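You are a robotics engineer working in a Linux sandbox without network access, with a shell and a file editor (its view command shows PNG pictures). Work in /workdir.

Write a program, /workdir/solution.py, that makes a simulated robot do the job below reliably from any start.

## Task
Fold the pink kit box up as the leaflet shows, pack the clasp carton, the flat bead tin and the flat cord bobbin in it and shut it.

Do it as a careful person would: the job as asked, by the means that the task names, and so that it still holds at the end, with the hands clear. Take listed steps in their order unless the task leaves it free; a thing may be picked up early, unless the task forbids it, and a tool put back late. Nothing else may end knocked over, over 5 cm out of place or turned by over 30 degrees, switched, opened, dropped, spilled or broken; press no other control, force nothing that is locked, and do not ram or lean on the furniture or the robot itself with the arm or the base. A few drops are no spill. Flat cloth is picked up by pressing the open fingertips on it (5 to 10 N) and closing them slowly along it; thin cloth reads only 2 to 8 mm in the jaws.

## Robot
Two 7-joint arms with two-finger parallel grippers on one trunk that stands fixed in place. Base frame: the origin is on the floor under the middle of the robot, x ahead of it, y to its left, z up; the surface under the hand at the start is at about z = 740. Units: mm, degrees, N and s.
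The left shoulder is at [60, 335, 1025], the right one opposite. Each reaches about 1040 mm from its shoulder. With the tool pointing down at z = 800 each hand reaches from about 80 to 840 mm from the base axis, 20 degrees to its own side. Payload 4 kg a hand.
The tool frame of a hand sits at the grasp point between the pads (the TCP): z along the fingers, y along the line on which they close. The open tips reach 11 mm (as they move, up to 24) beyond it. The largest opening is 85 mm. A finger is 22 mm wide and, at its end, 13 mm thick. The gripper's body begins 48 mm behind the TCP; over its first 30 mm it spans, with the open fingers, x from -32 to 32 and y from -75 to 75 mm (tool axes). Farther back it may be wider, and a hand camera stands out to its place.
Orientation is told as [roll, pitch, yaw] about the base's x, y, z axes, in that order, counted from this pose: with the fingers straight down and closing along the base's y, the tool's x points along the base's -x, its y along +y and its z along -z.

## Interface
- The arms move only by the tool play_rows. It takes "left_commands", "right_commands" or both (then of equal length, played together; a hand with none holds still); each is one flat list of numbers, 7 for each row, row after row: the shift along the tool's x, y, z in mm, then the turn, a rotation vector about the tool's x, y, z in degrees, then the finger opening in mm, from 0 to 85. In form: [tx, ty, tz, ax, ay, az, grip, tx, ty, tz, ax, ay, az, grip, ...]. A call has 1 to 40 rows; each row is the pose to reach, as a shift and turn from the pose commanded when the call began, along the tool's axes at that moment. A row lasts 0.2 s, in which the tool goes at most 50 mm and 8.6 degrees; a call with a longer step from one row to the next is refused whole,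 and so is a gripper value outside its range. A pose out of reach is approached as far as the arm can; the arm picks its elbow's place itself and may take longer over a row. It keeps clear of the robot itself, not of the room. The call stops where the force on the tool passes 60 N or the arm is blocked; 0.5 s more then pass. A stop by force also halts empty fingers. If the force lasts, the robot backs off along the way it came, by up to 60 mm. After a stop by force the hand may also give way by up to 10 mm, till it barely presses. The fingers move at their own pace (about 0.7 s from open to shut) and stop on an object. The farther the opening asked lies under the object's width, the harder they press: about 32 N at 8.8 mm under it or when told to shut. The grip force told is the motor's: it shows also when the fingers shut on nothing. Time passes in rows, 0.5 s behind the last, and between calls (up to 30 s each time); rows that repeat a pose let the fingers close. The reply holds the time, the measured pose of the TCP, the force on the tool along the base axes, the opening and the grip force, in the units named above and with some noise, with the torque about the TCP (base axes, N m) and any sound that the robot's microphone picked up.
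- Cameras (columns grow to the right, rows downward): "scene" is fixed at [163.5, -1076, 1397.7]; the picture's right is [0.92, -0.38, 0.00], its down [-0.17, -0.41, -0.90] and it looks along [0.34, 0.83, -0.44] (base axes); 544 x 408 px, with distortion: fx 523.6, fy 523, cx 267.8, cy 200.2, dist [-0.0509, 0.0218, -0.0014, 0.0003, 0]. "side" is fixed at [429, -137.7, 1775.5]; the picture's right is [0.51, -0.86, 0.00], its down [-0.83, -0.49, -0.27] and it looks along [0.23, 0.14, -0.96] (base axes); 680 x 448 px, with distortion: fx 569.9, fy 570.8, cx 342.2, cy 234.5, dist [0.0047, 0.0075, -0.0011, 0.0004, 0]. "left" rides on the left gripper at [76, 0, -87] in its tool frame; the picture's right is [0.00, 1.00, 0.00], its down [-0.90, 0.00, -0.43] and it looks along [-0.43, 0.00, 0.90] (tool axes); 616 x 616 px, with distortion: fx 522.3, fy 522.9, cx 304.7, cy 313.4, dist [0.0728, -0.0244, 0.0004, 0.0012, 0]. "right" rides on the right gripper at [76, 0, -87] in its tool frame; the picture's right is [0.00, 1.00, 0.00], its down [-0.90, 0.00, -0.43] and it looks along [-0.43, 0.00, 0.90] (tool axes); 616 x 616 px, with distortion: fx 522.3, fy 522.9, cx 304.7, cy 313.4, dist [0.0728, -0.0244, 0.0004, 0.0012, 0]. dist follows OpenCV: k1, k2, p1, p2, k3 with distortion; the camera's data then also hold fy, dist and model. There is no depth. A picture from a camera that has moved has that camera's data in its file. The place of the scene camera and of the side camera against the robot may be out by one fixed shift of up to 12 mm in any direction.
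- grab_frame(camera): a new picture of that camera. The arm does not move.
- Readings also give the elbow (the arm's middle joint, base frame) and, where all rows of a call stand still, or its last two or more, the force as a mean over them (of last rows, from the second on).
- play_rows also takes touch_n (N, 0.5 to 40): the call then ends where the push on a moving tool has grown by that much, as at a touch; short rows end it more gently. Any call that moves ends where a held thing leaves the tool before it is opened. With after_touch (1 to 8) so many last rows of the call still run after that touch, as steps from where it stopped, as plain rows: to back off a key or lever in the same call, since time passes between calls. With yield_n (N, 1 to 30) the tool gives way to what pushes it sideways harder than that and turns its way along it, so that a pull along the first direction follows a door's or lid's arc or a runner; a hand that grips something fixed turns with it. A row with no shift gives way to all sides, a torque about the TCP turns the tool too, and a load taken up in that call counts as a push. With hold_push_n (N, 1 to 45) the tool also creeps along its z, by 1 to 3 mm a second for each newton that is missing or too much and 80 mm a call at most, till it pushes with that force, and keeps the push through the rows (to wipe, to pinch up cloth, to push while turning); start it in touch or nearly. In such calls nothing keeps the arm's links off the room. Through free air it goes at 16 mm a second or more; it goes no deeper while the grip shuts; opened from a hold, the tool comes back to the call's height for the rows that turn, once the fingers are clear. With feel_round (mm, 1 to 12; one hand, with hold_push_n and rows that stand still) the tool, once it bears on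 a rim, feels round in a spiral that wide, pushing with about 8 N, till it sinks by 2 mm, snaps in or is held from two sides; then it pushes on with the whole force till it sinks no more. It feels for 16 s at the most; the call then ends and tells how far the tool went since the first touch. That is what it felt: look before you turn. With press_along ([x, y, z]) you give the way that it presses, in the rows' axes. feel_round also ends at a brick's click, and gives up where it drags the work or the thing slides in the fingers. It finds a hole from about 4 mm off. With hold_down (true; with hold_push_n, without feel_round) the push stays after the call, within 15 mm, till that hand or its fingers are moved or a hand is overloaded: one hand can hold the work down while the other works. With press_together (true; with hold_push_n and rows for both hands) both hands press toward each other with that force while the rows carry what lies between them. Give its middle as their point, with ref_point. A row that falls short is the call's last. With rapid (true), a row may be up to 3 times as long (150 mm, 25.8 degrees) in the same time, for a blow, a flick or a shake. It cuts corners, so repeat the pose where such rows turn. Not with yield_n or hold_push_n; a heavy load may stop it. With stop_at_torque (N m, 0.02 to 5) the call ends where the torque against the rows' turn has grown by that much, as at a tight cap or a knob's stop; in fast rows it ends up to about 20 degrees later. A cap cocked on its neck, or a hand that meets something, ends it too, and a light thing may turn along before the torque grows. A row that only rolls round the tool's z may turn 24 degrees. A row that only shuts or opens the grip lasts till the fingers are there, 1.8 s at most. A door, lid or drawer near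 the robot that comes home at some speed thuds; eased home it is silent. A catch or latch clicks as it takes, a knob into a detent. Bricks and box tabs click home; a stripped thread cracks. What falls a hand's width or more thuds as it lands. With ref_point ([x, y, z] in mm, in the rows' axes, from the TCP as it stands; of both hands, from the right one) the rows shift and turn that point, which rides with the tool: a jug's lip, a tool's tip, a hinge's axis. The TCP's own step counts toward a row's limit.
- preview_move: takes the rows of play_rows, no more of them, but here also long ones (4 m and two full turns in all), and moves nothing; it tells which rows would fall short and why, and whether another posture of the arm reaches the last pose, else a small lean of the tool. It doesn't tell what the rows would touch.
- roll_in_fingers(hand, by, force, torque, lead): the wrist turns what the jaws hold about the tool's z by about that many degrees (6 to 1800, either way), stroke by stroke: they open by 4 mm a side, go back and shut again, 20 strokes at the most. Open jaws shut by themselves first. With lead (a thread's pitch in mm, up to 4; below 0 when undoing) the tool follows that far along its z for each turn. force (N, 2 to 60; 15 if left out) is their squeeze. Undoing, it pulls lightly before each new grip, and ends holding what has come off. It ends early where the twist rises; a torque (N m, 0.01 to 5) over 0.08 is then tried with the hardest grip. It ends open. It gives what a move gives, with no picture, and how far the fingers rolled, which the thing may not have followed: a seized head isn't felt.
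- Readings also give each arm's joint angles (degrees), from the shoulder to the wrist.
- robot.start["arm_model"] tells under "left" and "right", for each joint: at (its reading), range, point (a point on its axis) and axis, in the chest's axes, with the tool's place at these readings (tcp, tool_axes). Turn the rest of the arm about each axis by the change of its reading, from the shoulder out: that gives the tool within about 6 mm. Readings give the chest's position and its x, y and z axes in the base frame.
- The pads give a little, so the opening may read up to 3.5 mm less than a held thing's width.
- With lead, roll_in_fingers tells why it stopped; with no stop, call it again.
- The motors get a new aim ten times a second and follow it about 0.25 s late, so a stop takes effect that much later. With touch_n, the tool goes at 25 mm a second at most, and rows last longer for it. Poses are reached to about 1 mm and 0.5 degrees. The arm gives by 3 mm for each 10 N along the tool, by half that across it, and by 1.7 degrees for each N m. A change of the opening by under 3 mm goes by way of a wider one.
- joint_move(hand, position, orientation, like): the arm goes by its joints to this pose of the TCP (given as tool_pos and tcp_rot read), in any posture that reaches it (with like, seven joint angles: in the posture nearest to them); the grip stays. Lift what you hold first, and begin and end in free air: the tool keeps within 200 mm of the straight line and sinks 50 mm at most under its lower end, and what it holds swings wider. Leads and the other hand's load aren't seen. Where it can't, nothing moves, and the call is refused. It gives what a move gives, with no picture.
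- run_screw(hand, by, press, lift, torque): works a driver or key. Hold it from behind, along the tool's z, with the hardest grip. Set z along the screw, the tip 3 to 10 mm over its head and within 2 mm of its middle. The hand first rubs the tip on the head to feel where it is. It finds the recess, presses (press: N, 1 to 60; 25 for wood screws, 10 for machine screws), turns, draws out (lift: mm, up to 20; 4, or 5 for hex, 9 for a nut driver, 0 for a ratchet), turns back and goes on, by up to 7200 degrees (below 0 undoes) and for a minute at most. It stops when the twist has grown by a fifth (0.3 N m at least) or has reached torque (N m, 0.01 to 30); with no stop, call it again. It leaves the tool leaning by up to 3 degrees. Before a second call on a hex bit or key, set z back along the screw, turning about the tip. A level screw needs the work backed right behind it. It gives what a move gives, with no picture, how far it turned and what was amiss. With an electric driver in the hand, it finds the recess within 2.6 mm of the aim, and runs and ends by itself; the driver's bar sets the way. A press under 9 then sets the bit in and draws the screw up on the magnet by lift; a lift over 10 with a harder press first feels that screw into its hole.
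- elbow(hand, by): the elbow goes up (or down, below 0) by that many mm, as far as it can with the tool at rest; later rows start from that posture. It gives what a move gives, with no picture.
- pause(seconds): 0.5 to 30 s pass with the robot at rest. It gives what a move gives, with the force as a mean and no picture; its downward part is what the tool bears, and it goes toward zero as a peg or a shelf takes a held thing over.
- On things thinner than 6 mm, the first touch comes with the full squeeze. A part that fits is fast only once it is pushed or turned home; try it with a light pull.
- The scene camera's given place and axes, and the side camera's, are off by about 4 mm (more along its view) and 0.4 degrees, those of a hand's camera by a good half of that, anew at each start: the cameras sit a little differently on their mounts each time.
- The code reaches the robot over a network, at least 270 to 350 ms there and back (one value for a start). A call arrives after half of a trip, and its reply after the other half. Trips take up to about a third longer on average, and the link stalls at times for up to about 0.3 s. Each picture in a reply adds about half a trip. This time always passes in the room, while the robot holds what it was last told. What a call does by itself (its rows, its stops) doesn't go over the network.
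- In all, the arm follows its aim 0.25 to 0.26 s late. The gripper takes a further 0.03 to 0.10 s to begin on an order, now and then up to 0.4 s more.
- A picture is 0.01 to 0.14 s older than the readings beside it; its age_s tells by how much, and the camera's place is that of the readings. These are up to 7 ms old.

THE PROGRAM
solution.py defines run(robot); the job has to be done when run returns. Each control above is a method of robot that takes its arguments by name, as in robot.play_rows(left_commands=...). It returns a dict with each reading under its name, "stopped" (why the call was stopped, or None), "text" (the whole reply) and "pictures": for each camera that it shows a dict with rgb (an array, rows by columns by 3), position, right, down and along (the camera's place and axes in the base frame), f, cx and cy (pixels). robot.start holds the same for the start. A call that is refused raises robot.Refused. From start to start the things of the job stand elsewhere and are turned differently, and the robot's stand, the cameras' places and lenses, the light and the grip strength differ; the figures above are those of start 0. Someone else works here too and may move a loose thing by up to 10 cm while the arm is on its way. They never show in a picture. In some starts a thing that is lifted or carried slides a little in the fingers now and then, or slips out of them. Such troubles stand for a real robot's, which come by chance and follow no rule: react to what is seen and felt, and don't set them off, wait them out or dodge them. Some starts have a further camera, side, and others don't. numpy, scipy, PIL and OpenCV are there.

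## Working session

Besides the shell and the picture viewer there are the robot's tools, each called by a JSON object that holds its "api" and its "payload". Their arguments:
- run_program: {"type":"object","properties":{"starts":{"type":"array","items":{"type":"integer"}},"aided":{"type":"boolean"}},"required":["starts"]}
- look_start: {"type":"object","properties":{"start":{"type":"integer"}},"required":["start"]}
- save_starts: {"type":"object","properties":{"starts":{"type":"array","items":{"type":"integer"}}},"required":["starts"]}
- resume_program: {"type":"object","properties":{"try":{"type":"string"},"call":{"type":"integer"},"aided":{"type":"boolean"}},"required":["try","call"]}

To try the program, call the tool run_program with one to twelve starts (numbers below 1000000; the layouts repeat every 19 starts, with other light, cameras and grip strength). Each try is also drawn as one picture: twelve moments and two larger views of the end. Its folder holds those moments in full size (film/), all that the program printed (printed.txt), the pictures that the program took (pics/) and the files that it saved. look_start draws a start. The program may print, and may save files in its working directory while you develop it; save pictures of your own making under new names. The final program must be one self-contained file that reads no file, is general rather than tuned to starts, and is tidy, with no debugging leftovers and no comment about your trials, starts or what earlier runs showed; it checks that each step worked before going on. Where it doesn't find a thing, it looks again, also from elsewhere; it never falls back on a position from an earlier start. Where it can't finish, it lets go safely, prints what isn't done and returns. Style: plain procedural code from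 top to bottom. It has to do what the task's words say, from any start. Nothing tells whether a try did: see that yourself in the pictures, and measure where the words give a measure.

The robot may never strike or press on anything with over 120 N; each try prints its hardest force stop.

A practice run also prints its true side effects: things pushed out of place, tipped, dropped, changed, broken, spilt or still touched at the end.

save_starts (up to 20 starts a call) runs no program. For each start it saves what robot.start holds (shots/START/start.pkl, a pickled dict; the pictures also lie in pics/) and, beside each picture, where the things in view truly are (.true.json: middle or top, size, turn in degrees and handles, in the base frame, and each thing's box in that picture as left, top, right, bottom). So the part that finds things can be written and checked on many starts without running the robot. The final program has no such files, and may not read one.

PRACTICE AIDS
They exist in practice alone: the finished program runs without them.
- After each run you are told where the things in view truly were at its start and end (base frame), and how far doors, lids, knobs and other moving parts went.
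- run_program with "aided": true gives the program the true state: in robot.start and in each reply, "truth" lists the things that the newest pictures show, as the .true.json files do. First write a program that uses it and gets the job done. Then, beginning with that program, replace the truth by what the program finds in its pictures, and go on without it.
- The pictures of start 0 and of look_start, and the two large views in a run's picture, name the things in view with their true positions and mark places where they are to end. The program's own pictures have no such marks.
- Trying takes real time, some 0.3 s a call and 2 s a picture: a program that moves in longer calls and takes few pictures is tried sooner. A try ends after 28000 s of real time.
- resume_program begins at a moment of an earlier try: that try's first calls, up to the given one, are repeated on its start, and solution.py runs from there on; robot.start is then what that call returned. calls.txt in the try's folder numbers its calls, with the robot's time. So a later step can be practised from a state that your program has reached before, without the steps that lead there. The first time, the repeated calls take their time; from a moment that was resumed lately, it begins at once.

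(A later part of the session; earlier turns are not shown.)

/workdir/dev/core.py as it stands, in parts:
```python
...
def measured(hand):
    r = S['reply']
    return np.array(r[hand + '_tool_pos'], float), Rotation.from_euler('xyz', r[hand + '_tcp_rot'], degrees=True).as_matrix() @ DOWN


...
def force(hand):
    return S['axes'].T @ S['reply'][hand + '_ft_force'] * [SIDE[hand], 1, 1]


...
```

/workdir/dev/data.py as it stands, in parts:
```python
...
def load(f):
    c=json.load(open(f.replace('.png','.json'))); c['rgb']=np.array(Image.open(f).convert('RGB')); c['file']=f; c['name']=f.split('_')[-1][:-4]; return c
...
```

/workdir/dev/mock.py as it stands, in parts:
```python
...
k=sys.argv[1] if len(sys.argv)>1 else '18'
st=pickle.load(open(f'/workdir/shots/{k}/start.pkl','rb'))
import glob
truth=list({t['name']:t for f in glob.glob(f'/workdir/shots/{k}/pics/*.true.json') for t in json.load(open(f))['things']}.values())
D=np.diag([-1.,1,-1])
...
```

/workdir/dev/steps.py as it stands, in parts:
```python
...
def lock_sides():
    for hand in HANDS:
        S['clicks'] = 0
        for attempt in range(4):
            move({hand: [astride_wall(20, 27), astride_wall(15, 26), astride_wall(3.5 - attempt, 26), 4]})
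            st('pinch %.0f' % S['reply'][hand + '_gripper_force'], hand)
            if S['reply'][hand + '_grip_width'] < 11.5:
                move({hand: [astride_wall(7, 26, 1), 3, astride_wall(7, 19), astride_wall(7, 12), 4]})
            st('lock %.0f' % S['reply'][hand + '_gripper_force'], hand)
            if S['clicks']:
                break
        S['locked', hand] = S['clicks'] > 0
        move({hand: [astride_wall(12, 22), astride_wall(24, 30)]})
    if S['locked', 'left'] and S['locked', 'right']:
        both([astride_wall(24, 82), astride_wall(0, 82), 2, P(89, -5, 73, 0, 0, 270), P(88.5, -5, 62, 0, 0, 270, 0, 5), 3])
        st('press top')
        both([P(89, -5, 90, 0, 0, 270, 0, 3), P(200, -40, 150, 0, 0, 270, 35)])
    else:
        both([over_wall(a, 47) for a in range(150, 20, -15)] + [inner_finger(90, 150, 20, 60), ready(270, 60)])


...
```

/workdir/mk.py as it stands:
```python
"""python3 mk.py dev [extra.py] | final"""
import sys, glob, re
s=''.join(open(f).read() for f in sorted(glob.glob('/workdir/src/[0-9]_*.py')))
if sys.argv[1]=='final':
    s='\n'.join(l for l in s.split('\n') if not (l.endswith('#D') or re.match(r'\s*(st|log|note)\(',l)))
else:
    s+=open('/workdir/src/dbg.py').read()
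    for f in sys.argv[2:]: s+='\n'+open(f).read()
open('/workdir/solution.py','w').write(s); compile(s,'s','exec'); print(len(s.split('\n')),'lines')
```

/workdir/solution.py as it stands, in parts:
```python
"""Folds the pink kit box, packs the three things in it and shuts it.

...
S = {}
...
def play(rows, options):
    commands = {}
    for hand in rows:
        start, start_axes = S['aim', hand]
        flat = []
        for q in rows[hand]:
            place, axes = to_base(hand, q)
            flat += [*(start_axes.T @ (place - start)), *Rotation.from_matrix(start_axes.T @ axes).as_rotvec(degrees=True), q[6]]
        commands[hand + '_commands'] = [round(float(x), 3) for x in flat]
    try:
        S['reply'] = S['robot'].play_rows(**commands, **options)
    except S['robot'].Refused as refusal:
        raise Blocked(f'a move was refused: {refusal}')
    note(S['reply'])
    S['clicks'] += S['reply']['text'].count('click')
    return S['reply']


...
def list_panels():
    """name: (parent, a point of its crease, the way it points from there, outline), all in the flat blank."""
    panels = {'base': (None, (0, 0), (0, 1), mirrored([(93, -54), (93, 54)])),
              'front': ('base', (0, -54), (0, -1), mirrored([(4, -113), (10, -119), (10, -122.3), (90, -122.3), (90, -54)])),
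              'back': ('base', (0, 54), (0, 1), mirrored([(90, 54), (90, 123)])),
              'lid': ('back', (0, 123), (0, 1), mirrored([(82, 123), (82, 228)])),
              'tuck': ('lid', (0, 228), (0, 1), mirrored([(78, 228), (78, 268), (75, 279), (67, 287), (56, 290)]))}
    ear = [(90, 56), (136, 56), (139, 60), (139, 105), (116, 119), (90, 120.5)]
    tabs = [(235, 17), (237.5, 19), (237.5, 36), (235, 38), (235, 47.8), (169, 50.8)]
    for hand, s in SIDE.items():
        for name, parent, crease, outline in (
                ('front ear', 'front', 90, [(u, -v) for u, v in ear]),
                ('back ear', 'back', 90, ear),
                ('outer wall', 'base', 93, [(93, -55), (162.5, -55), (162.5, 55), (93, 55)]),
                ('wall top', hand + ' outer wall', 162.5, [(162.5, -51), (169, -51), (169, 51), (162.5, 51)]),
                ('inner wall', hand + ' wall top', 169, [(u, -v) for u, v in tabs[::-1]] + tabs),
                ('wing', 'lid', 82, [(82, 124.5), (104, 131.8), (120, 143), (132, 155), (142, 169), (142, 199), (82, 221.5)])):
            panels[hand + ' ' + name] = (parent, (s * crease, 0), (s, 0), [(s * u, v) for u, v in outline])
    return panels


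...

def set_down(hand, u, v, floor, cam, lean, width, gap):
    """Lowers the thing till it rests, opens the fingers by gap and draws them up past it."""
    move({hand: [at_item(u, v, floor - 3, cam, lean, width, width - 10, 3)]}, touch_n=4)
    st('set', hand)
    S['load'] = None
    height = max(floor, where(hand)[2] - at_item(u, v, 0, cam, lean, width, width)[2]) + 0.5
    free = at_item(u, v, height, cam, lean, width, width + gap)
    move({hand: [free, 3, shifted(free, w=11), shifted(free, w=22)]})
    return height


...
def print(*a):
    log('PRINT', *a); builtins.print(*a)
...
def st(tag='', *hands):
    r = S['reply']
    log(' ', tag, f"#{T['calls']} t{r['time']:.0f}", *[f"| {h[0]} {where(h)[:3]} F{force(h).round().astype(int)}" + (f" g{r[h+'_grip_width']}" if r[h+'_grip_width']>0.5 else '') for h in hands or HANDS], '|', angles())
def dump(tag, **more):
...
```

```bash
cd /workdir && cat > dev/mock2.py <<'E'
"""dry run with stubbed vision: python3 dev/mock2.py START"""
import sys, pickle, json, os, glob, numpy as np
from scipy.spatial.transform import Rotation as Rt
k=sys.argv[1]
st=pickle.load(open(f'/workdir/shots/{k}/start.pkl','rb'))
TR={t['name']:t for f in glob.glob(f'/workdir/shots/{k}/pics/*.true.json') for t in json.load(open(f))['things']}
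D=np.diag([-1.,1,-1])
class Robot:
    class Refused(Exception): pass
    def __init__(s):
        s.start=st; s.r=dict(s.start,stopped=None,text='',time=0.); s.n=0; s.pics=0
        s.p={h:(np.array(st[h+'_tool_pos']),Rt.from_euler('xyz',st[h+'_tcp_rot'],degrees=True).as_matrix()@D) for h in('left','right')}
    def play_rows(s,**kw):
        s.n+=1; far=0
        for h in s.p:
            if h+'_commands' in kw:
                rows=np.array(kw[h+'_commands']).reshape(-1,7); p,R=s.p[h]; last=(p,R)
                if not(0<len(rows)<=40 and rows[:,6].min()>=0 and rows[:,6].max()<=85): raise Exception('rows')
                for r in rows:
                    q=(p+R@r[:3],R@Rt.from_rotvec(r[3:6],degrees=True).as_matrix())
                    if np.linalg.norm(q[0]-last[0])>50 or np.degrees(Rt.from_matrix(q[1]@last[1].T).magnitude())>8.6: raise Exception('step')
                    last=q; far=max(far,np.linalg.norm(q[0]-310*q[1][:,2]-[60,335 if h=='left' else -335,1025]))
                s.p[h]=last; s.r[h+'_tool_pos']=list(last[0]); s.r[h+'_tcp_rot']=list(Rt.from_matrix(last[1]@D).as_euler('xyz',degrees=True))
                s.r[h+'_ft_force']=[0,4,30.]; s.r[h+'_gripper_force']=30; s.r['text']='click'; s.r[h+'_grip_width']=rows[-1,6]+10*(rows[-1,6] in (40,46,28))
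        if far>730:
            f=sys._getframe(3); print('call',s.n,'wrist',round(far),f.f_code.co_name,f.f_lineno)
        s.r['time']+=len(rows)*.2+.85
        return dict(s.r)
    def grab_frame(s,camera): s.pics+=1; return dict(s.r)
os.chdir('/tmp'); r=Robot(); g={}; exec(compile(open('/workdir/solution.py').read(),'/workdir/solution.py','exec'),g); S=g['S']
E={0:(353,847),1:(362,850),2:(253,734),3:(309,795),4:(306,772),5:(359,844),6:(353,831),7:(440,927),8:(334,819),9:(440,931),10:(362,825),11:(349,822),12:(362,837),13:(353,834),14:(342,812),15:(347,834),16:(347,834),17:(300,759),18:(294,778)}
W={n:np.array([*t['centre'][:2],t['yaw']],float) for n,t in TR.items() if 'yaw' in t and 'centre' in t}
def spot(name,*a): S['score']=1; return W[name].copy()
def judge(shots,box,touched):
    S['score']=[1]; new={n:(40 if n=='back' and box[n]<10 else 45 if 'outer' in n else 90) for n in touched}
    new.update({n.replace('wall top','outer wall'):90 for n in touched if 'top' in n}); return {**box,**new}
def seek(shots,box,*a): return {**box,**dict(zip(('x','y','yaw'),W['pink kit box']))}
_sd,_pick,_drag=g['set_down'],g['pick'],g['drag']; cur=[0]
def pick(name,*a): cur[0]=name; return _pick(name,*a)
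def sd(hand,u,v,floor,cam,*a):
    W[cur[0]][:2]=(S['origin']+S['axes']@[g['SIDE'][hand]*u,v,0])[:2]; print('  put',cur[0],W[cur[0]][:2]); return _sd(hand,u,v,floor,cam,*a)
def drag(b): _drag(b); W['pink kit box']=np.array([*S['origin'][:2],W['pink kit box'][2]-np.clip(b[2],-80,80)])
g.update(digest=lambda *a:{},spot=spot,judge_box=judge,seek_box=seek,fit_box=lambda s,b,*a:b,agreement=lambda *a:np.ones(100),free_depth=lambda s:E[int(k)],pick=pick,set_down=sd,drag=drag)
g['run'](r); print(k,'ok',r.n,'calls',r.pics,'pics',round(r.r['time']),'s')
E
for k in 0 2 9 15; do python3 dev/mock2.py $k 2>&1 | tail -14; done
```

```text
  put flat bead tin [ 600. -310.]
  put flat cord bobbin [494.  37.]
  put flat bead tin [494.   3.]
  put clasp carton [446.  20.]
Done: the box is folded, packed and shut.
0 ok 276 calls 82 pics 807 s
  put flat cord bobbin [544. 350.]
  put flat bead tin [ 534. -310.]
  put flat cord bobbin [438.  37.]
  put flat bead tin [438.   3.]
  put clasp carton [390.  20.]
Done: the box is folded, packed and shut.
2 ok 285 calls 84 pics 819 s
  put flat bead tin [ 638. -310.]
  put clasp carton [ 558. -370.]
  put flat cord bobbin [532.  37.]
  put flat bead tin [532.   3.]
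  put clasp carton [484.  20.]
Done: the box is folded, packed and shut.
9 ok 285 calls 84 pics 825 s
  put flat bead tin [ 600. -310.]
  put flat cord bobbin [494.  37.]
  put flat bead tin [494.   3.]
  put clasp carton [446.  20.]
Done: the box is folded, packed and shut.
15 ok 285 calls 84 pics 838 s
```

{"api": "run_program", "payload": {"starts": [0,2,9,15,18], "aided": true}}

```text
start 0: the program ran to its end; ended at 1086 s after 412 calls; force stops 0; side effects: none; picture: runs/045_start0/film.png
truly, at the start (base frame, mm): pink kit box middle [551.0, 30.0, 741.0], turned -54.0 degrees; clasp carton middle [720.0, -357.0, 748.0], turned 116.0 degrees; pink kit box inside top [554.0, 33.0, 743.0], turned -54.0 degrees; flat bead tin middle [783.0, -52.0, 748.0], turned 27.0 degrees; flat cord bobbin middle [714.0, 315.0, 748.0], turned 113.0 degrees; pink kit box left back ear middle [555.0, 174.0, 741.0], turned to 0.0 degrees (shut 90.0, open 0.0); pink kit box left outer wall middle [476.0, 134.0, 741.0], turned to -0.0 degrees (shut 90.0, open 0.0); pink kit box left wall top middle [454.0, 165.0, 741.0], turned to 0.0 degrees (shut 90.0, open 0.0); pink kit box left inner wall middle [432.0, 195.0, 741.0], turned to 0.0 degrees (shut 90.0, open 0.0); pink kit box left lid wing middle [630.0, 220.0, 741.0], turned to 0.0 degrees (shut 90.0, open 0.0); pink kit box back wall middle [623.0, 82.0, 741.0], turned to -0.0 degrees (shut 90.0, open 0.0); pink kit box left front ear middle [414.0, 72.0, 741.0], turned to -0.0 degrees (shut 90.0, open 0.0); pink kit box lid middle [693.0, 133.0, 741.0], turned to -0.0 degrees (shut 90.0, open 0.0); pink kit box front wall middle [480.0, -21.0, 741.0], turned to 0.0 degrees (shut 90.0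, open 0.0); pink kit box right front ear middle [547.0, -113.0, 741.0], turned to -0.0 degrees (shut 90.0, open 0.0); pink kit box tuck flap middle [761.0, 182.0, 741.0], turned to -0.0 degrees (shut 90.0, open 0.0)
truly, at the end (base frame, mm): pink kit box middle [470.0, 21.0, 741.0], turned -92.0 degrees; clasp carton middle [446.0, 22.0, 751.0], turned -91.0 degrees; pink kit box inside top [474.0, 21.0, 743.0], turned -92.0 degrees; flat bead tin middle [494.0, 4.0, 751.0], turned 25.0 degrees; flat cord bobbin middle [497.0, 73.0, 751.0], turned 103.0 degrees; pink kit box right wall top middle [466.0, -69.0, 811.0], turned to 89.0 degrees (shut 90.0, open 0.0); pink kit box left wall top middle [473.0, 111.0, 811.0], turned to 87.8 degrees (shut 90.0, open 0.0); pink kit box right lid wing middle [469.0, -60.0, 783.0], turned to 91.5 degrees (shut 90.0, open 0.0); pink kit box left lid wing middle [475.0, 103.0, 783.0], turned to 90.4 degrees (shut 90.0, open 0.0); pink kit box right outer wall middle [466.0, -73.0, 776.0], turned to 89.6 degrees (shut 90.0, open 0.0); pink kit box right front ear middle [433.0, -68.0, 777.0], turned to 89.8 degrees (shut 90.0, open 0.0); pink kit box left front ear middle [439.0, 112.0, 777.0], turned to 89.5 degrees (shut 90.0, open 0.0); pink kit box left outer wall middle [473.0, 114.0, 776.0], turned to 89.6 degrees (shut 90.0, open 0.0); pink kit box right inner wall middle [467.0, -65.0, 777.0], turned to 90.4 degrees (shut 90.0, open 0.0); pink kit box left inner wall middle [473.0, 107.0, 777.0], turned to 91.6 degrees (shut 90.0, open 0.0); pink kit box right back ear middle [496.0, -70.0, 774.0], turned to 89.5 degrees (shut 90.0, open 0.0)
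truly, parts that move: pink kit box left back ear turns from 90 (shut) to 0 (open) degrees: 0 at the start, -24.3 to 160.9 on the way, 89.4 at the end; pink kit box left outer wall turns from 90 (shut) to 0 (open) degrees: -0 at the start, -1 to 90.7 on the way, 89.6 at the end; pink kit box left wall top turns from 90 (shut) to 0 (open) degrees: 0 at the start, -1 to 92.6 on the way, 87.8 at the end; pink kit box left inner wall turns from 90 (shut) to 0 (open) degrees: 0 at the start, -0.1 to 109.6 on the way, 91.6 at the end; pink kit box left lid wing turns from 90 (shut) to 0 (open) degrees: 0 at the start, 0 to 163.2 on the way, 90.4 at the end; pink kit box back wall turns from 90 (shut) to 0 (open) degrees: -0 at the start, -0 to 146.9 on the way, 90.8 at the end; pink kit box left front ear turns from 90 (shut) to 0 (open) degrees: -0 at the start, -28.5 to 161.3 on the way, 89.5 at the end; pink kit box lid turns from 90 (shut) to 0 (open) degrees: -0 at the start, -1.2 to 91.7 on the way, 91.7 at the end
Backing out: the thing slipped out of the fingers
Done: the box is folded, packed and shut.

start 2: the program ran to its end; ended at 693 s after 264 calls; force stops 0; side effects: kb cord was dropped, not set down; picture: runs/045_start2/film.png
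truly, at the start (base frame, mm): pink kit box middle [406.0, 30.0, 741.0], turned -127.0 degrees; clasp carton middle [641.0, -303.0, 748.0], turned -119.0 degrees; pink kit box inside top [409.0, 28.0, 743.0], turned -127.0 degrees; flat bead tin middle [475.0, -295.0, 748.0], turned 73.0 degrees; flat cord bobbin middle [518.0, 296.0, 748.0], turned -6.0 degrees; pink kit box left wall top middle [507.0, 162.0, 741.0], turned to 0.0 degrees (shut 90.0, open 0.0); pink kit box left outer wall middle [484.0, 132.0, 741.0], turned to -0.0 degrees (shut 90.0, open 0.0); pink kit box left inner wall middle [530.0, 191.0, 741.0], turned to 0.0 degrees (shut 90.0, open 0.0); pink kit box right lid wing middle [480.0, -162.0, 741.0], turned to 0.0 degrees (shut 90.0, open 0.0); pink kit box left back ear middle [545.0, 68.0, 741.0], turned to 0.0 degrees (shut 90.0, open 0.0); pink kit box left front ear middle [406.0, 174.0, 741.0], turned to -0.0 degrees (shut 90.0, open 0.0); pink kit box right back ear middle [406.0, -113.0, 741.0], turned to 0.0 degrees (shut 90.0, open 0.0); pink kit box left lid wing middle [611.0, 9.0, 741.0], turned to 0.0 degrees (shut 90.0, open 0.0); pink kit box tuck flap middle [612.0, -127.0, 741.0], turned to -0.0 degrees (shut 90.0, open 0.0); pink kit box back wall middle [477.0, -24.0, 741.0], turned to -0.0 degrees (shut 90.0, open 0.0); pink kit box lid middle [546.0, -76.0, 741.0], turned to -0.0 degrees (shut 90.0, open 0.0)
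truly, at the end (base frame, mm): pink kit box middle [400.0, 23.0, 741.0], turned -93.0 degrees; clasp carton middle [641.0, -303.0, 748.0], turned -119.0 degrees; pink kit box inside top [404.0, 23.0, 743.0], turned -93.0 degrees; flat bead tin middle [534.0, -310.0, 748.0], turned 73.0 degrees; flat cord bobbin middle [387.0, 207.0, 748.0], turned -5.0 degrees; pink kit box tuck flap middle [471.0, 19.0, 945.0], turned to 0.9 degrees (shut 90.0, open 0.0); pink kit box lid middle [464.0, 20.0, 863.0], turned to -0.5 degrees (shut 90.0, open 0.0); pink kit box right lid wing middle [459.0, -88.0, 862.0], turned to -0.8 degrees (shut 90.0, open 0.0); pink kit box left lid wing middle [469.0, 127.0, 862.0], turned to 1.0 degrees (shut 90.0, open 0.0); pink kit box left wall top middle [405.0, 113.0, 811.0], turned to 81.2 degrees (shut 90.0, open 0.0); pink kit box right wall top middle [395.0, -67.0, 811.0], turned to 81.6 degrees (shut 90.0, open 0.0); pink kit box front wall middle [343.0, 26.0, 776.0], turned to 85.3 degrees (shut 90.0, open 0.0); pink kit box left front ear middle [372.0, 115.0, 776.0], turned to 89.4 degrees (shut 90.0, open 0.0); pink kit box left inner wall middle [404.0, 109.0, 778.0], turned to 98.1 degrees (shut 90.0, open 0.0); pink kit box left outer wall middle [405.0, 117.0, 776.0], turned to 89.6 degrees (shut 90.0, open 0.0); pink kit box right front ear middle [362.0, -65.0, 776.0], turned to 89.4 degrees (shut 90.0, open 0.0)
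truly, parts that move: pink kit box left wall top turns from 90 (shut) to 0 (open) degrees: 0 at the start, -1.2 to 95.5 on the way, 81.2 at the end; pink kit box left outer wall turns from 90 (shut) to 0 (open) degrees: -0 at the start, -0.9 to 90.5 on the way, 89.6 at the end; pink kit box left inner wall turns from 90 (shut) to 0 (open) degrees: 0 at the start, -0.1 to 109.6 on the way, 98.1 at the end; pink kit box right lid wing turns from 90 (shut) to 0 (open) degrees: 0 at the start, -1 to 0 on the way, -0.8 at the end; pink kit box left back ear turns from 90 (shut) to 0 (open) degrees: 0 at the start, -27.3 to 161.4 on the way, 89.4 at the end; pink kit box left front ear turns from 90 (shut) to 0 (open) degrees: -0 at the start, -30 to 162.7 on the way, 89.4 at the end; pink kit box right back ear turns from 90 (shut) to 0 (open) degrees: 0 at the start, -27.3 to 164.5 on the way, 89.4 at the end; pink kit box left lid wing turns from 90 (shut) to 0 (open) degrees: 0 at the start, 0 to 12.2 on the way, 1 at the end
Backing out: a pose was out of reach
Backing out: a pose was out of reach
While backing out: a pose was out of reach
Stopped, because a pose was out of reach. Not done: packing the flat cord bobbin, packing the flat bead tin, packing the clasp carton, shutting the box.

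start 9: the program ran to its end; ended at 234 s after 92 calls; force stops 0; side effects: none; picture: runs/045_start9/film.png
truly, at the start (base frame, mm): pink kit box middle [585.0, 52.0, 741.0], turned -110.0 degrees; clasp carton middle [801.0, -266.0, 748.0], turned 17.0 degrees; pink kit box inside top [589.0, 50.0, 743.0], turned -110.0 degrees; flat bead tin middle [632.0, -271.0, 748.0], turned -167.0 degrees; flat cord bobbin middle [802.0, 279.0, 748.0], turned -94.0 degrees; pink kit box front wall middle [503.0, 82.0, 741.0], turned to 0.0 degrees (shut 90.0, open 0.0); pink kit box left front ear middle [543.0, 188.0, 741.0], turned to -0.0 degrees (shut 90.0, open 0.0); pink kit box right inner wall middle [516.0, -139.0, 741.0], turned to 0.0 degrees (shut 90.0, open 0.0); pink kit box right front ear middle [465.0, -26.0, 741.0], turned to -0.0 degrees (shut 90.0, open 0.0); pink kit box right wall top middle [529.0, -104.0, 741.0], turned to 0.0 degrees (shut 90.0, open 0.0); pink kit box left outer wall middle [629.0, 172.0, 741.0], turned to -0.0 degrees (shut 90.0, open 0.0); pink kit box right outer wall middle [542.0, -69.0, 741.0], turned to -0.0 degrees (shut 90.0, open 0.0); pink kit box left wall top middle [642.0, 207.0, 741.0], turned to 0.0 degrees (shut 90.0, open 0.0); pink kit box left inner wall middle [655.0, 242.0, 741.0], turned to 0.0 degrees (shut 90.0, open 0.0); pink kit box right back ear middle [628.0, -85.0, 741.0], turned to 0.0 degrees (shut 90.0, open 0.0); pink kit box back wall middle [669.0, 21.0, 741.0], turned to -0.0 degrees (shut 90.0, open 0.0)
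truly, at the end (base frame, mm): pink kit box middle [522.0, 22.0, 744.0], turned -91.0 degrees; clasp carton middle [568.0, -372.0, 748.0], turned 90.0 degrees; pink kit box inside top [526.0, 22.0, 745.0], turned -91.0 degrees; flat bead tin middle [652.0, -312.0, 748.0], turned -167.0 degrees; flat cord bobbin middle [802.0, 279.0, 748.0], turned -94.0 degrees; pink kit box left lid wing middle [698.0, 128.0, 742.0], turned to 0.3 degrees (shut 90.0, open 0.0); pink kit box tuck flap middle [781.0, 19.0, 742.0], turned to 0.2 degrees (shut 90.0, open 0.0); pink kit box lid middle [698.0, 20.0, 742.0], turned to -1.3 degrees (shut 90.0, open 0.0); pink kit box front wall middle [466.0, 23.0, 780.0], turned to 84.2 degrees (shut 90.0, open 0.0); pink kit box left back ear middle [610.0, 135.0, 742.0], turned to 0.1 degrees (shut 90.0, open 0.0); pink kit box right front ear middle [460.0, -90.0, 779.0], turned to -12.5 degrees (shut 90.0, open 0.0); pink kit box back wall middle [611.0, 21.0, 742.0], turned to 3.2 degrees (shut 90.0, open 0.0); pink kit box left front ear middle [462.0, 136.0, 779.0], turned to -12.5 degrees (shut 90.0, open 0.0); kit box leaflet middle [1013.0, 91.0, 873.0], turned -92.0 degrees; pink kit box right lid wing middle [696.0, -87.0, 742.0], turned to -0.0 degrees (shut 90.0, open 0.0); pink kit box right outer wall middle [521.0, -106.0, 744.0], turned to 0.0 degrees (shut 90.0, open 0.0)
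truly, parts that move: pink kit box front wall turns from 90 (shut) to 0 (open) degrees: 0 at the start, -2.2 to 147.7 on the way, 84.2 at the end; pink kit box left front ear turns from 90 (shut) to 0 (open) degrees: -0 at the start, -29.7 to 0.1 on the way, -12.5 at the end; pink kit box right inner wall turns from 90 (shut) to 0 (open) degrees: 0 at the start, 0 to 0 on the way, 0 at the end; pink kit box right front ear turns from 90 (shut) to 0 (open) degrees: -0 at the start, -29.7 to -0 on the way, -12.5 at the end; pink kit box right wall top turns from 90 (shut) to 0 (open) degrees: 0 at the start, 0 to 0 on the way, 0 at the end; pink kit box left outer wall turns from 90 (shut) to 0 (open) degrees: -0 at the start, -0 to 0.2 on the way, 0 at the end; pink kit box right outer wall turns from 90 (shut) to 0 (open) degrees: -0 at the start, -0 to 0.4 on the way, 0 at the end; pink kit box left wall top turns from 90 (shut) to 0 (open) degrees: 0 at the start, 0 to 1.1 on the way, 1 at the end
Backing out: a pose was out of reach
While backing out: a pose was out of reach
While backing out: a pose was out of reach
Stopped, because a pose was out of reach. Not done: folding the box up, packing the flat cord bobbin, packing the flat bead tin, packing the clasp carton, shutting the box.

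start 15: the program ran to its end; ended at 1085 s after 421 calls; force stops 0; side effects: none; picture: runs/045_start15/film.png
truly, at the start (base frame, mm): pink kit box middle [546.0, -5.0, 741.0], turned 55.0 degrees; clasp carton middle [707.0, -230.0, 748.0], turned 85.0 degrees; pink kit box inside top [543.0, -3.0, 743.0], turned 55.0 degrees; flat bead tin middle [702.0, -77.0, 748.0], turned -75.0 degrees; flat cord bobbin middle [671.0, 327.0, 748.0], turned 160.0 degrees; pink kit box right lid wing middle [465.0, 184.0, 741.0], turned to 0.0 degrees (shut 90.0, open 0.0); pink kit box right back ear middle [541.0, 138.0, 741.0], turned to 0.0 degrees (shut 90.0, open 0.0); pink kit box lid middle [403.0, 96.0, 741.0], turned to -0.0 degrees (shut 90.0, open 0.0); pink kit box tuck flap middle [335.0, 144.0, 741.0], turned to -0.0 degrees (shut 90.0, open 0.0); pink kit box right wall top middle [642.0, 130.0, 741.0], turned to 0.0 degrees (shut 90.0, open 0.0); pink kit box right inner wall middle [663.0, 160.0, 741.0], turned to 0.0 degrees (shut 90.0, open 0.0); pink kit box right outer wall middle [620.0, 99.0, 741.0], turned to -0.0 degrees (shut 90.0, open 0.0); pink kit box back wall middle [473.0, 46.0, 741.0], turned to -0.0 degrees (shut 90.0, open 0.0); pink kit box left inner wall middle [428.0, -171.0, 741.0], turned to 0.0 degrees (shut 90.0, open 0.0); pink kit box left wall top middle [450.0, -141.0, 741.0], turned to 0.0 degrees (shut 90.0, open 0.0); pink kit box left outer wall middle [472.0, -110.0, 741.0], turned to -0.0 degrees (shut 90.0, open 0.0)
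truly, at the end (base frame, mm): pink kit box middle [474.0, 24.0, 741.0], turned -91.0 degrees; clasp carton middle [450.0, 24.0, 751.0], turned 89.0 degrees; pink kit box inside top [478.0, 24.0, 743.0], turned -91.0 degrees; flat bead tin middle [498.0, 7.0, 751.0], turned -75.0 degrees; flat cord bobbin middle [499.0, 78.0, 751.0], turned 164.0 degrees; pink kit box right wall top middle [472.0, -66.0, 811.0], turned to 86.4 degrees (shut 90.0, open 0.0); pink kit box left wall top middle [476.0, 115.0, 811.0], turned to 83.5 degrees (shut 90.0, open 0.0); pink kit box right lid wing middle [474.0, -57.0, 783.0], turned to 91.0 degrees (shut 90.0, open 0.0); pink kit box left lid wing middle [477.0, 106.0, 783.0], turned to 90.9 degrees (shut 90.0, open 0.0); pink kit box right front ear middle [438.0, -65.0, 777.0], turned to 89.8 degrees (shut 90.0, open 0.0); pink kit box right outer wall middle [472.0, -69.0, 776.0], turned to 89.6 degrees (shut 90.0, open 0.0); pink kit box left front ear middle [442.0, 115.0, 777.0], turned to 89.4 degrees (shut 90.0, open 0.0); pink kit box left outer wall middle [476.0, 118.0, 776.0], turned to 89.6 degrees (shut 90.0, open 0.0); pink kit box right inner wall middle [472.0, -62.0, 777.0], turned to 93.0 degrees (shut 90.0, open 0.0); pink kit box left inner wall middle [476.0, 111.0, 777.0], turned to 95.8 degrees (shut 90.0, open 0.0); pink kit box right back ear middle [501.0, -66.0, 774.0], turned to 89.5 degrees (shut 90.0, open 0.0)
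truly, parts that move: pink kit box right lid wing turns from 90 (shut) to 0 (open) degrees: 0 at the start, 0 to 164 on the way, 91 at the end; pink kit box right back ear turns from 90 (shut) to 0 (open) degrees: 0 at the start, -23.9 to 161.9 on the way, 89.5 at the end; pink kit box lid turns from 90 (shut) to 0 (open) degrees: -0 at the start, -0.9 to 91.5 on the way, 91.4 at the end; pink kit box tuck flap turns from 90 (shut) to 0 (open) degrees: -0 at the start, -0 to 101.6 on the way, 88 at the end; pink kit box right wall top turns from 90 (shut) to 0 (open) degrees: 0 at the start, -1.1 to 90.8 on the way, 86.4 at the end; pink kit box right inner wall turns from 90 (shut) to 0 (open) degrees: 0 at the start, 0 to 109.9 on the way, 93 at the end; pink kit box right outer wall turns from 90 (shut) to 0 (open) degrees: -0 at the start, -1 to 91.2 on the way, 89.6 at the end; pink kit box back wall turns from 90 (shut) to 0 (open) degrees: -0 at the start, -0 to 146.7 on the way, 91.1 at the end
Done: the box is folded, packed and shut.

start 18: the program ran to its end; ended at 1163 s after 473 calls; force stops 0; side effects: none; picture: runs/045_start18/film.png
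truly, at the start (base frame, mm): pink kit box middle [464.0, -50.0, 741.0], turned -88.0 degrees; clasp carton middle [706.0, -337.0, 748.0], turned 125.0 degrees; pink kit box inside top [468.0, -49.0, 743.0], turned -88.0 degrees; flat bead tin middle [619.0, -238.0, 748.0], turned -6.0 degrees; flat cord bobbin middle [652.0, 243.0, 748.0], turned 74.0 degrees; pink kit box left inner wall middle [455.0, 153.0, 741.0], turned to 0.0 degrees (shut 90.0, open 0.0); pink kit box left wall top middle [457.0, 116.0, 741.0], turned to 0.0 degrees (shut 90.0, open 0.0); pink kit box left outer wall middle [458.0, 78.0, 741.0], turned to -0.0 degrees (shut 90.0, open 0.0); pink kit box left back ear middle [546.0, 68.0, 741.0], turned to 0.0 degrees (shut 90.0, open 0.0); pink kit box left lid wing middle [634.0, 65.0, 741.0], turned to 0.0 degrees (shut 90.0, open 0.0); pink kit box left front ear middle [372.0, 60.0, 741.0], turned to -0.0 degrees (shut 90.0, open 0.0); pink kit box right inner wall middle [472.0, -253.0, 741.0], turned to 0.0 degrees (shut 90.0, open 0.0); pink kit box right wall top middle [471.0, -215.0, 741.0], turned to 0.0 degrees (shut 90.0, open 0.0); pink kit box right outer wall middle [469.0, -178.0, 741.0], turned to -0.0 degrees (shut 90.0, open 0.0); pink kit box back wall middle [552.0, -46.0, 741.0], turned to -0.0 degrees (shut 90.0, open 0.0); pink kit box right front ear middle [381.0, -167.0, 741.0], turned to -0.0 degrees (shut 90.0, open 0.0)
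truly, at the end (base frame, mm): pink kit box middle [467.0, 18.0, 741.0], turned -92.0 degrees; clasp carton middle [440.0, 17.0, 751.0], turned -92.0 degrees; pink kit box inside top [471.0, 18.0, 743.0], turned -92.0 degrees; flat bead tin middle [492.0, 0.0, 751.0], turned -6.0 degrees; flat cord bobbin middle [495.0, 72.0, 751.0], turned 76.0 degrees; pink kit box right lid wing middle [460.0, -63.0, 817.0], turned to 90.5 degrees (shut 90.0, open 0.0); pink kit box tuck flap middle [407.0, 20.0, 885.0], turned to -4.0 degrees (shut 90.0, open 0.0); pink kit box left lid wing middle [465.0, 100.0, 817.0], turned to 91.0 degrees (shut 90.0, open 0.0); pink kit box right wall top middle [464.0, -72.0, 811.0], turned to 85.9 degrees (shut 90.0, open 0.0); pink kit box left wall top middle [470.0, 109.0, 811.0], turned to 88.4 degrees (shut 90.0, open 0.0); pink kit box lid middle [476.0, 18.0, 838.0], turned to 56.9 degrees (shut 90.0, open 0.0); pink kit box right front ear middle [430.0, -70.0, 777.0], turned to 89.5 degrees (shut 90.0, open 0.0); pink kit box right outer wall middle [464.0, -75.0, 776.0], turned to 89.6 degrees (shut 90.0, open 0.0); pink kit box left front ear middle [436.0, 110.0, 777.0], turned to 89.5 degrees (shut 90.0, open 0.0); pink kit box left outer wall middle [470.0, 112.0, 776.0], turned to 89.6 degrees (shut 90.0, open 0.0); pink kit box right inner wall middle [465.0, -68.0, 777.0], turned to 93.5 degrees (shut 90.0, open 0.0)
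truly, parts that move: pink kit box left inner wall turns from 90 (shut) to 0 (open) degrees: 0 at the start, -0.1 to 109.1 on the way, 91 at the end; pink kit box left wall top turns from 90 (shut) to 0 (open) degrees: 0 at the start, -1 to 91.2 on the way, 88.4 at the end; pink kit box left outer wall turns from 90 (shut) to 0 (open) degrees: -0 at the start, -1 to 90.8 on the way, 89.6 at the end; pink kit box left back ear turns from 90 (shut) to 0 (open) degrees: 0 at the start, -26.2 to 161.3 on the way, 89.4 at the end; pink kit box left lid wing turns from 90 (shut) to 0 (open) degrees: 0 at the start, 0 to 165 on the way, 91 at the end; pink kit box left front ear turns from 90 (shut) to 0 (open) degrees: -0 at the start, -30.4 to 161.3 on the way, 89.5 at the end; pink kit box right inner wall turns from 90 (shut) to 0 (open) degrees: 0 at the start, 0 to 109.4 on the way, 93.5 at the end; pink kit box right wall top turns from 90 (shut) to 0 (open) degrees: 0 at the start, -1 to 91.4 on the way, 85.9 at the end
Stopped, because the lid would not stay folded. Not done: shutting the box.
```

```bash
cd /workdir; for k in 0 15; do echo == $k; grep -E "^(LOOK|ITEM|PRINT|frame|blank|END|    !!)" runs/045_start$k/log.txt | grep -v "left tool" | cut -c1-190; done
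```

```text
== 0
LOOK blank #9 t10 n825 s0.82 [551.  30. -54.] err [ 1.2  0.9 -0.5] 
ITEM bobbin #9 s0.63 [-315.  217.   90.] true [-315.  214. -157.] z 8 tilt 0
ITEM tin #9 s0.70 [ 51. 280.  90.] true [ 52. 283. 117.] z 8 tilt 0
ITEM carton #9 s0.73 [ 355.  218. -156.] true [ 357.  220. -154.] z 8 tilt 0
frame 351.0 843.0 [470.  20. 740.]
ITEM tin #12 s0.74 [ 70. 312.  90.] true [ 72. 313. 117.] z 8 tilt 0
ITEM tin #20 s0.73 [329. 130.  90.] true [330. 131. 117.] z 8 tilt 0
LOOK blank #23 t66 n287 s0.83 [551.  30. -54.] err [ 0.6  0.8 -0.5] 
blank [-10.8  81.6  35.5]
LOOK blank #34 t90 n287 s0.78 [474.  17. -84.] err [ 1.1  0.6 -0.6] 
blank [2.4 5.1 5.4]
LOOK blank #45 t112 n286 s0.78 [469.  20. -92.] err [ 1.3  0.6 -0.4] 
blank [-0.6  0.3 -2.4]
LOOK calib #51 t124 n1054 s0.91 [469.  20. -92.] err [1.  0.6 0.1] 
LOOK front #73 t185 n823 s0.85 [470.  20. -93.] err [0.9 1.4 0.5] f=84/84 lfe=-2/-12 rfe=-0/-12 MISMATCH
LOOK back #105 t272 n832 s0.88 [470.  21. -92.] err [ 0.7  0.8 -0. ] b=40/40 
LOOK back #121 t321 n859 s0.85 [470.  20. -92.] err [ 0.2  0.5 -0. ] b=84/84 
LOOK lfe/lbe #145 t386 n893 s0.86 [469.  20. -92.] err [ 0.2  0.5 -0.3] lfe=93/92 lbe=91/90 
LOOK rfe/rbe #168 t452 n912 s0.84 [468.  20. -92.] err [ 0.8  0.5 -0.2] rfe=91/90 rbe=91/90 
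LOOK row #191 t514 n866 s0.83 [468.  19. -92.] err [ 0.7  1.3 -0.2] row=46/45 
LOOK low #213 t574 n824 s0.82 [468.  19. -92.] err [ 1.   1.1 -0.2] low=45/44 
    !! heard: click, click
    !! heard: click, click
LOOK lwt/rwt #234 t638 n588 s0.83 [469.  20. -92.] err [ 0.7  0.8 -0.2] lwt=62/89 rwt=62/89 
ITEM bobbin #237 s0.60 [-304.  235.   92.] true [-304.  233. -155.] z 8 tilt 0
ITEM bobbin #250 s0.89 [-53.  25.  92.] true [ -53.   24. -165.] z 11 tilt 0
LOOK  #257 t695 n697 s0.74 [469.  21. -92.] err [ 0.6  1.2 -0.2] 
ITEM tin #260 s0.72 [327. 143.  92.] true [327. 144. 119.] z 8 tilt 0
ITEM tin #270 s0.74 [16. 25. 92.] true [ 17.  25. 116.] z 11 tilt 0
LOOK  #277 t743 n714 s0.74 [469.  21. -92.] err [ 0.7  0.9 -0.2] 
ITEM carton #280 s0.75 [ 367.  266. -151.] true [ 369.  264. -152.] z 8 tilt 0
PRINT Backing out: the thing slipped out of the fingers
ITEM carton #289 s0.30 None true [281.  45. -30.] z 8 tilt 0
LOOK  #296 t786 n695 s0.74 [469.  21. -92.] err [ 0.9  0.9 -0.2] 
ITEM carton #305 s0.84 [280.  46. 152.] true [281.  45. -30.] z 8 tilt 0
ITEM carton #308 s0.79 [280.  45. 149.] true [281.  45. -30.] z 8 tilt 0
ITEM carton #318 s0.82 [ -1. -23. 179.] true [ -0. -24.   0.] z 11 tilt 0
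LOOK  #325 t866 n696 s0.74 [469.  21. -92.] err [ 0.7  0.8 -0.1] 
LOOK tuck #345 t922 n752 s0.73 [469.  21. -92.] err [ 0.8  0.6 -0.2] t=51/52 
LOOK rw #366 t978 n761 s0.73 [469.  21. -92.] err [ 0.6  0.2 -0.1] rw=92/92 
LOOK lw #388 t1036 n773 s0.74 [469.  21. -92.] err [ 0.9  0.5 -0.1] lw=91/90 
LOOK lid #412 t1084 n687 s0.74 [470.  21. -92.] err [ 0.3  0.8 -0. ] lid=122/92 t=44/88 MISMATCH
PRINT Done: the box is folded, packed and shut.
END #412 t1084 x=470 y=21 y=-92 f=84 b=91 lid=92 t=88 lfe=90 lbe=89 low=90 lwt=88 liw=92 lw=90 rfe=90 rbe=90 row=90 rwt=89 riw=90 rw=92
== 15
LOOK blank #9 t10 n711 s0.81 [546.  -5.  55.] err [ 2.  -1.8 -0.1] 
ITEM bobbin #9 s0.67 [-325.  172.   90.] true [-327.  171. -110.] z 8 tilt 0
ITEM tin #9 s0.72 [ 79. 205.  90.] true [ 77. 202.  15.] z 8 tilt 0
ITEM carton #9 s0.71 [233. 210. 174.] true [230. 207. 175.] z 8 tilt 0
frame 354.0 834.0 [470.  20. 740.]
ITEM tin #12 s0.74 [ 98. 235.  90.] true [ 97. 232.  15.] z 8 tilt 0
ITEM tin #20 s0.75 [331. 130.  90.] true [330. 127.  15.] z 8 tilt 0
LOOK blank #23 t63 n256 s0.77 [546.  -5.  55.] err [ 1.4 -1.2 -0. ] 
blank [ 26.2  77.4 145. ]
LOOK blank #37 t102 n242 s0.77 [468. -21.   7.] err [ 1.8 -0.5 -0.5] 
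blank [41.5 -0.2 96.5]
LOOK blank #49 t129 n205 s0.82 [443.   2. -45.] err [ 1.8 -1.3  0.5] 
blank [ 19.3 -25.2  45.5]
LOOK blank #61 t154 n256 s0.76 [446.  17. -74.] err [ 2.2 -2.   0.3] 
blank [  5.  -21.8  16.3]
LOOK blank #73 t177 n286 s0.78 [462.  25. -85.] err [ 1.4 -2.4  0. ] 
blank [-2.6 -6.6  5. ]
LOOK blank #85 t200 n286 s0.80 [469.  25. -92.] err [ 1.9 -1.9  0.8] 
blank [-3.1  0.9 -1.2]
LOOK calib #91 t212 n1066 s0.90 [469.  25. -92.] err [ 0.  -0.4  0.5] 
LOOK front #113 t272 n824 s0.84 [471.  26. -92.] err [-0.4 -0.6 -0.2] f=84/84 lfe=-2/-12 rfe=-1/-12 MISMATCH
LOOK back #142 t350 n832 s0.87 [471.  27. -92.] err [-0.4 -1.   0.3] b=40/40 
LOOK back #157 t397 n852 s0.87 [471.  27. -92.] err [-0.4 -0.9  0.3] b=84/84 
LOOK lfe/lbe #180 t460 n879 s0.85 [471.  26. -92.] err [-0.2 -0.3  0.5] lfe=92/92 lbe=93/93 
LOOK rfe/rbe #203 t524 n913 s0.83 [471.  26. -92.] err [ 0.  -0.5  0.5] rfe=95/94 rbe=91/91 
LOOK row #227 t585 n867 s0.83 [471.  26. -92.] err [ 0.3 -0.3  0.5] row=45/44 
LOOK low #251 t652 n817 s0.81 [471.  26. -92.] err [ 0.2 -0.7  0.5] low=44/43 
    !! heard: click, click
    !! heard: click, click
LOOK lwt/rwt #270 t716 n559 s0.85 [473.  26. -91.] err [-0.4 -0.9 -0.2] lwt=63/84 rwt=63/86 
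ITEM bobbin #273 s0.65 [-305.  192.   91.] true [-306.  192. -109.] z 8 tilt 0
ITEM bobbin #286 s0.88 [-54.  23.  91.] true [ -55.   24. -105.] z 11 tilt 0
LOOK  #293 t770 n683 s0.76 [473.  26. -91.] err [-0.4 -0.5 -0.1] 
ITEM tin #296 s0.74 [334. 131.  91.] true [333. 131.  16.] z 8 tilt 0
ITEM tin #306 s0.74 [19. 24. 91.] true [18. 24. 16.] z 11 tilt 0
LOOK  #313 t816 n683 s0.76 [473.  24. -91.] err [-0.5 -0.6 -0. ] 
ITEM carton #316 s0.80 [250. 239. 178.] true [249. 239. 176.] z 8 tilt 0
ITEM carton #326 s0.79 [   1.  -23. -179.] true [   1.  -23. -180.] z 11 tilt 0
LOOK  #333 t866 n683 s0.77 [473.  24. -91.] err [-0.6 -0.6 -0. ] 
LOOK tuck #353 t921 n719 s0.76 [473.  24. -91.] err [-0.4 -0.4 -0. ] t=51/51 
LOOK rw #374 t976 n739 s0.75 [474.  24. -91.] err [-0.6 -0.4 -0. ] rw=91/91 
LOOK lw #396 t1035 n760 s0.74 [474.  24. -91.] err [-0.6 -0.2 -0.1] lw=91/91 
LOOK lid #421 t1083 n667 s0.73 [474.  24. -91.] err [ 0.2 -0.3 -0. ] lid=122/91 t=44/88 MISMATCH
PRINT Done: the box is folded, packed and shut.
END #421 t1083 x=474 y=24 y=-91 f=84 b=91 lid=91 t=88 lfe=89 lbe=89 low=90 lwt=84 liw=96 lw=91 rfe=90 rbe=90 row=90 rwt=86 riw=93 rw=91
```

```bash
cd /workdir; echo == 9; grep -v "hold" runs/045_start9/log.txt | tail -22 | cut -c1-260; echo == 2; grep -E "^(LOOK|PRINT|frame|blank)" runs/045_start2/log.txt | cut -c1-150 | head -14;  grep -v "hold" runs/045_start2/log.txt | tail -22 | cut -c1-260
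```

```text
== 9
    feel 2.0 #61 t147 | l [  42.5 -133.8   -0.5] F[-1 -3  0] |  box [0 0 2] -0 t0
    feel 5.0 #62 t149 | l [  42.8 -133.8   -0.9] F[  0 -10   2] |  box [0 0 2] -0 t0
    push 7.1 #63 t150 | l [  43.1 -133.6   -1.7] F[  1 -10   2] | fw=-2 box [0 0 2] -0 t0
  lift1 #64 t154 | l [  44.6 -120.8   38.9] F[  3 -13   3] | fw=34 box [0 1 1] -1 t0
  F 45 #66 t159 | l [  43.  -116.5   31.6] F[ 1 -7  2] | r [11.5 40.6  2.1] F[ 2  6 27] g86.3 | fw=41 box [0 0 2] -1 t0
  F pressed #67 t168 | l [ 49.8 -18.2  34.3] F[ 1 -6 10] | r [11.6 40.5  2. ] F[ 2  6 28] g86.3 | fw=148 lfe=-30 rfe=-30 box [-1  0  1] -1 t0
LOOK front #75 t186 n825 s0.85 [525.  23. -91.] err [-0.1  0.9 -0.3] f=84/84 lfe=-1/-12 rfe=-1/-12 MISMATCH
  held #81 t206 | l [230.1 199.6 151.9] F[0 0 0] | r [ -1.2 -13.2   4.3] F[ 2 -5 26] g85.5 | fw=84 lfe=-12 rfe=-12 box [0 0 1] 0 t0
    tip #83 t211 | l [104.4 229.   -0.1] F[-1  1  2] |  box [0 0 1] 0 t0
    feel 2.0 #84 t212 | l [106.4 224.5   0.1] F[-1  6  1] |  box [-1  0  1] 0 t0
    push 2.8 #85 t214 | l [107.1 223.8   0.1] F[0 7 0] |  box [-1 -1  1] 0 t0
  lift1 #86 t219 | l [103.5 173.8 112.5] F[-1  0  1] | bw=3 box [-1 -1  1] 0 t0
    !! left hand out of reach, approached as far as the arm can: row 4 (row 4: joint 4 at its end (1 is at the shoulder); short by 9.0 mm and 1.0 degrees)
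PRINT Backing out: a pose was out of reach
  BLOCKED #87 t222 | l [107.4 234.3  48.3] F[ 0  0 -1] | r [ -1.5 -13.5   4.2] F[ 2 -5 27] g85.5 |  box [-1  0  1] 0 t0
    !! left hand out of reach, approached as far as the arm can: row 6 (row 6: joint 4 at its end (1 is at the shoulder); short by 11.0 mm and 0.0 degrees)
PRINT While backing out: a pose was out of reach
    !! left hand out of reach, approached as far as the arm can: row 1 (row 1: joint 4 at its end (1 is at the shoulder); short by 22.0 mm and 0.0 degrees)
    !! left hand out of reach, approached as far as the arm can: row 6 (row 6: joint 4 at its end (1 is at the shoulder); short by 10.0 mm and 0.0 degrees)
PRINT While backing out: a pose was out of reach
PRINT Stopped, because a pose was out of reach. Not done: folding the box up, packing the flat cord bobbin, packing the flat bead tin, packing the clasp carton, shutting the box.
END #92 t234 x=522 y=22 y=-91 f=84 b=3 lid=-1 t=0 lfe=-12 lbe=0 low=0 lwt=1 liw=0 lw=0 rfe=-12 rbe=0 row=0 rwt=0 riw=0 rw=-0
== 2
LOOK blank #9 t10 n613 s0.74 [ 406.   30. -127.] err [-1.1 -4.6 -0.1] MISMATCH
frame 252.0 732.0 [412.  20. 740.]
LOOK blank #34 t75 n235 s0.82 [ 406.   30. -127.] err [-2.1 -3.9  0.1] MISMATCH
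blank [ -6.1  -8.1 -36.9]
LOOK blank #45 t97 n274 s0.78 [ 396.   28. -103.] err [-1.8 -4.2  0.3] MISMATCH
blank [ -3.8 -17.8 -12.7]
LOOK blank #55 t118 n285 s0.77 [405.  22. -93.] err [-1.2 -3.6 -0.2] MISMATCH
blank [ 1.6 -8.2 -3.2]
LOOK calib #61 t130 n1074 s0.90 [405.  22. -93.] err [ 0.3 -0.3 -0.1] 
LOOK front #83 t191 n821 s0.85 [405.  23. -94.] err [ 0.9 -0.9  0.2] f=84/84 lfe=-2/-13 rfe=-0/-13 MISMATCH
LOOK back #116 t279 n834 s0.86 [405.  23. -93.] err [ 0.5 -0.2 -0.3] b=40/40 
LOOK back #131 t324 n865 s0.85 [405.  23. -93.] err [ 0.2 -0.4 -0.3] b=85/85 
LOOK lfe/lbe #153 t385 n901 s0.82 [404.  23. -93.] err [ 0.8 -0.7 -0.3] lfe=91/91 lbe=90/91 
PRINT Backing out: a pose was out of reach
  R 80 #236 t619 | l [102.5  -5.3  74.4] F[ 3 -1  3] g54.2 | r [102.2  -4.7  74.5] F[2 0 3] g55.1 | lbe=93 lfe=93 liw=41 low=90 lwt=34 rfe=93 riw=37 row=91 rwt=36 box [-1  0  1] 0 t0
  R 130 #237 t622 | l [88.  -5.5 64.1] F[0 0 3] g26.8 | r [86.5 -4.4 64.5] F[ 0 -1  4] g27.4 | lbe=91 lfe=91 liw=37 low=87 lwt=80 rfe=90 riw=32 rwt=84 box [-1  0  1] 0 t0
  R 160 #238 t625 | l [81.7 -6.  29.1] F[-1  0  1] g24.6 | r [83.2 -5.8 28.8] F[-1  0  0] g26.3 | lfe=89 liw=64 low=89 lwt=96 rbe=89 riw=62 rwt=95 box [1 0 1] 0 t0
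  pinch 32 #239 t628 | l [89.2 -4.8 29.3] F[ 0 -1  8] g9.2 | liw=110 lwt=70 box [1 0 2] 0 t0
    !! heard: click, click
  lock 13 #240 t632 | l [89.2 -3.8 18.9] F[ 0  0 16] g9.2 | liw=99 lwt=82 box [0 1 2] 0 t0
  pinch 32 #242 t637 | r [88.9 -4.3 29.4] F[0 1 8] g9.2 | riw=110 rwt=71 box [-1  2  2] 0 t0
    !! heard: click, click
  lock 14 #243 t641 | r [88.5 -4.3 18.4] F[ 1 -2 14] g9.2 | riw=98 rwt=82 box [-2  2  2] 0 t0
  press top #245 t646 | l [89.9 -5.8 67.5] F[ 4 -4 12] g9.6 | r [89.3 -5.7 67.2] F[ 5 -3 11] g9.7 |  box [0 2 2] 0 t0
LOOK lwt/rwt #252 t660 n583 s0.82 [400.  23. -93.] err [ 0.2 -0.3  0.1] lwt=62/81 rwt=61/82 
ITEM bobbin #255 s0.70 [-335.  127.   93.] true [-334.  127.   87.] z 8 tilt 0
  grip 37 #258 t679 | l [334.8 126.5   4.8] F[-1 -1  0] g50.1 |  box [0 0 1] -0 t0
    !! left hand out of reach, approached as far as the arm can: row 18 (row 18: joint 1 at its end (1 is at the shoulder); short by 9.0 mm and 0.0 degrees)
PRINT Backing out: a pose was out of reach
  BLOCKED #259 t684 | l [26.9 10.4 96.5] F[0 0 0] g50.1 | r [197.3 -17.  299.6] F[-1  1  1] g85.4 |  box [0 0 1] -0 t0
    !! left hand out of reach, approached as far as the arm can: row 1 (row 1: joint 1 at its end (1 is at the shoulder); short by 22.0 mm and 0.0 degrees)
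PRINT While backing out: a pose was out of reach
    !! heard: thud
    !! left hand out of reach, approached as far as the arm can: row 4 (row 4: joint 1 at its end (1 is at the shoulder); short by 8.0 mm and 0.0 degrees)
PRINT Stopped, because a pose was out of reach. Not done: packing the flat cord bobbin, packing the flat bead tin, packing the clasp carton, shutting the box.
END #264 t693 x=400 y=23 y=-93 f=85 b=85 lid=-0 t=1 lfe=89 lbe=89 low=90 lwt=81 liw=98 lw=1 rfe=89 rbe=89 row=90 rwt=82 riw=98 rw=-1
```

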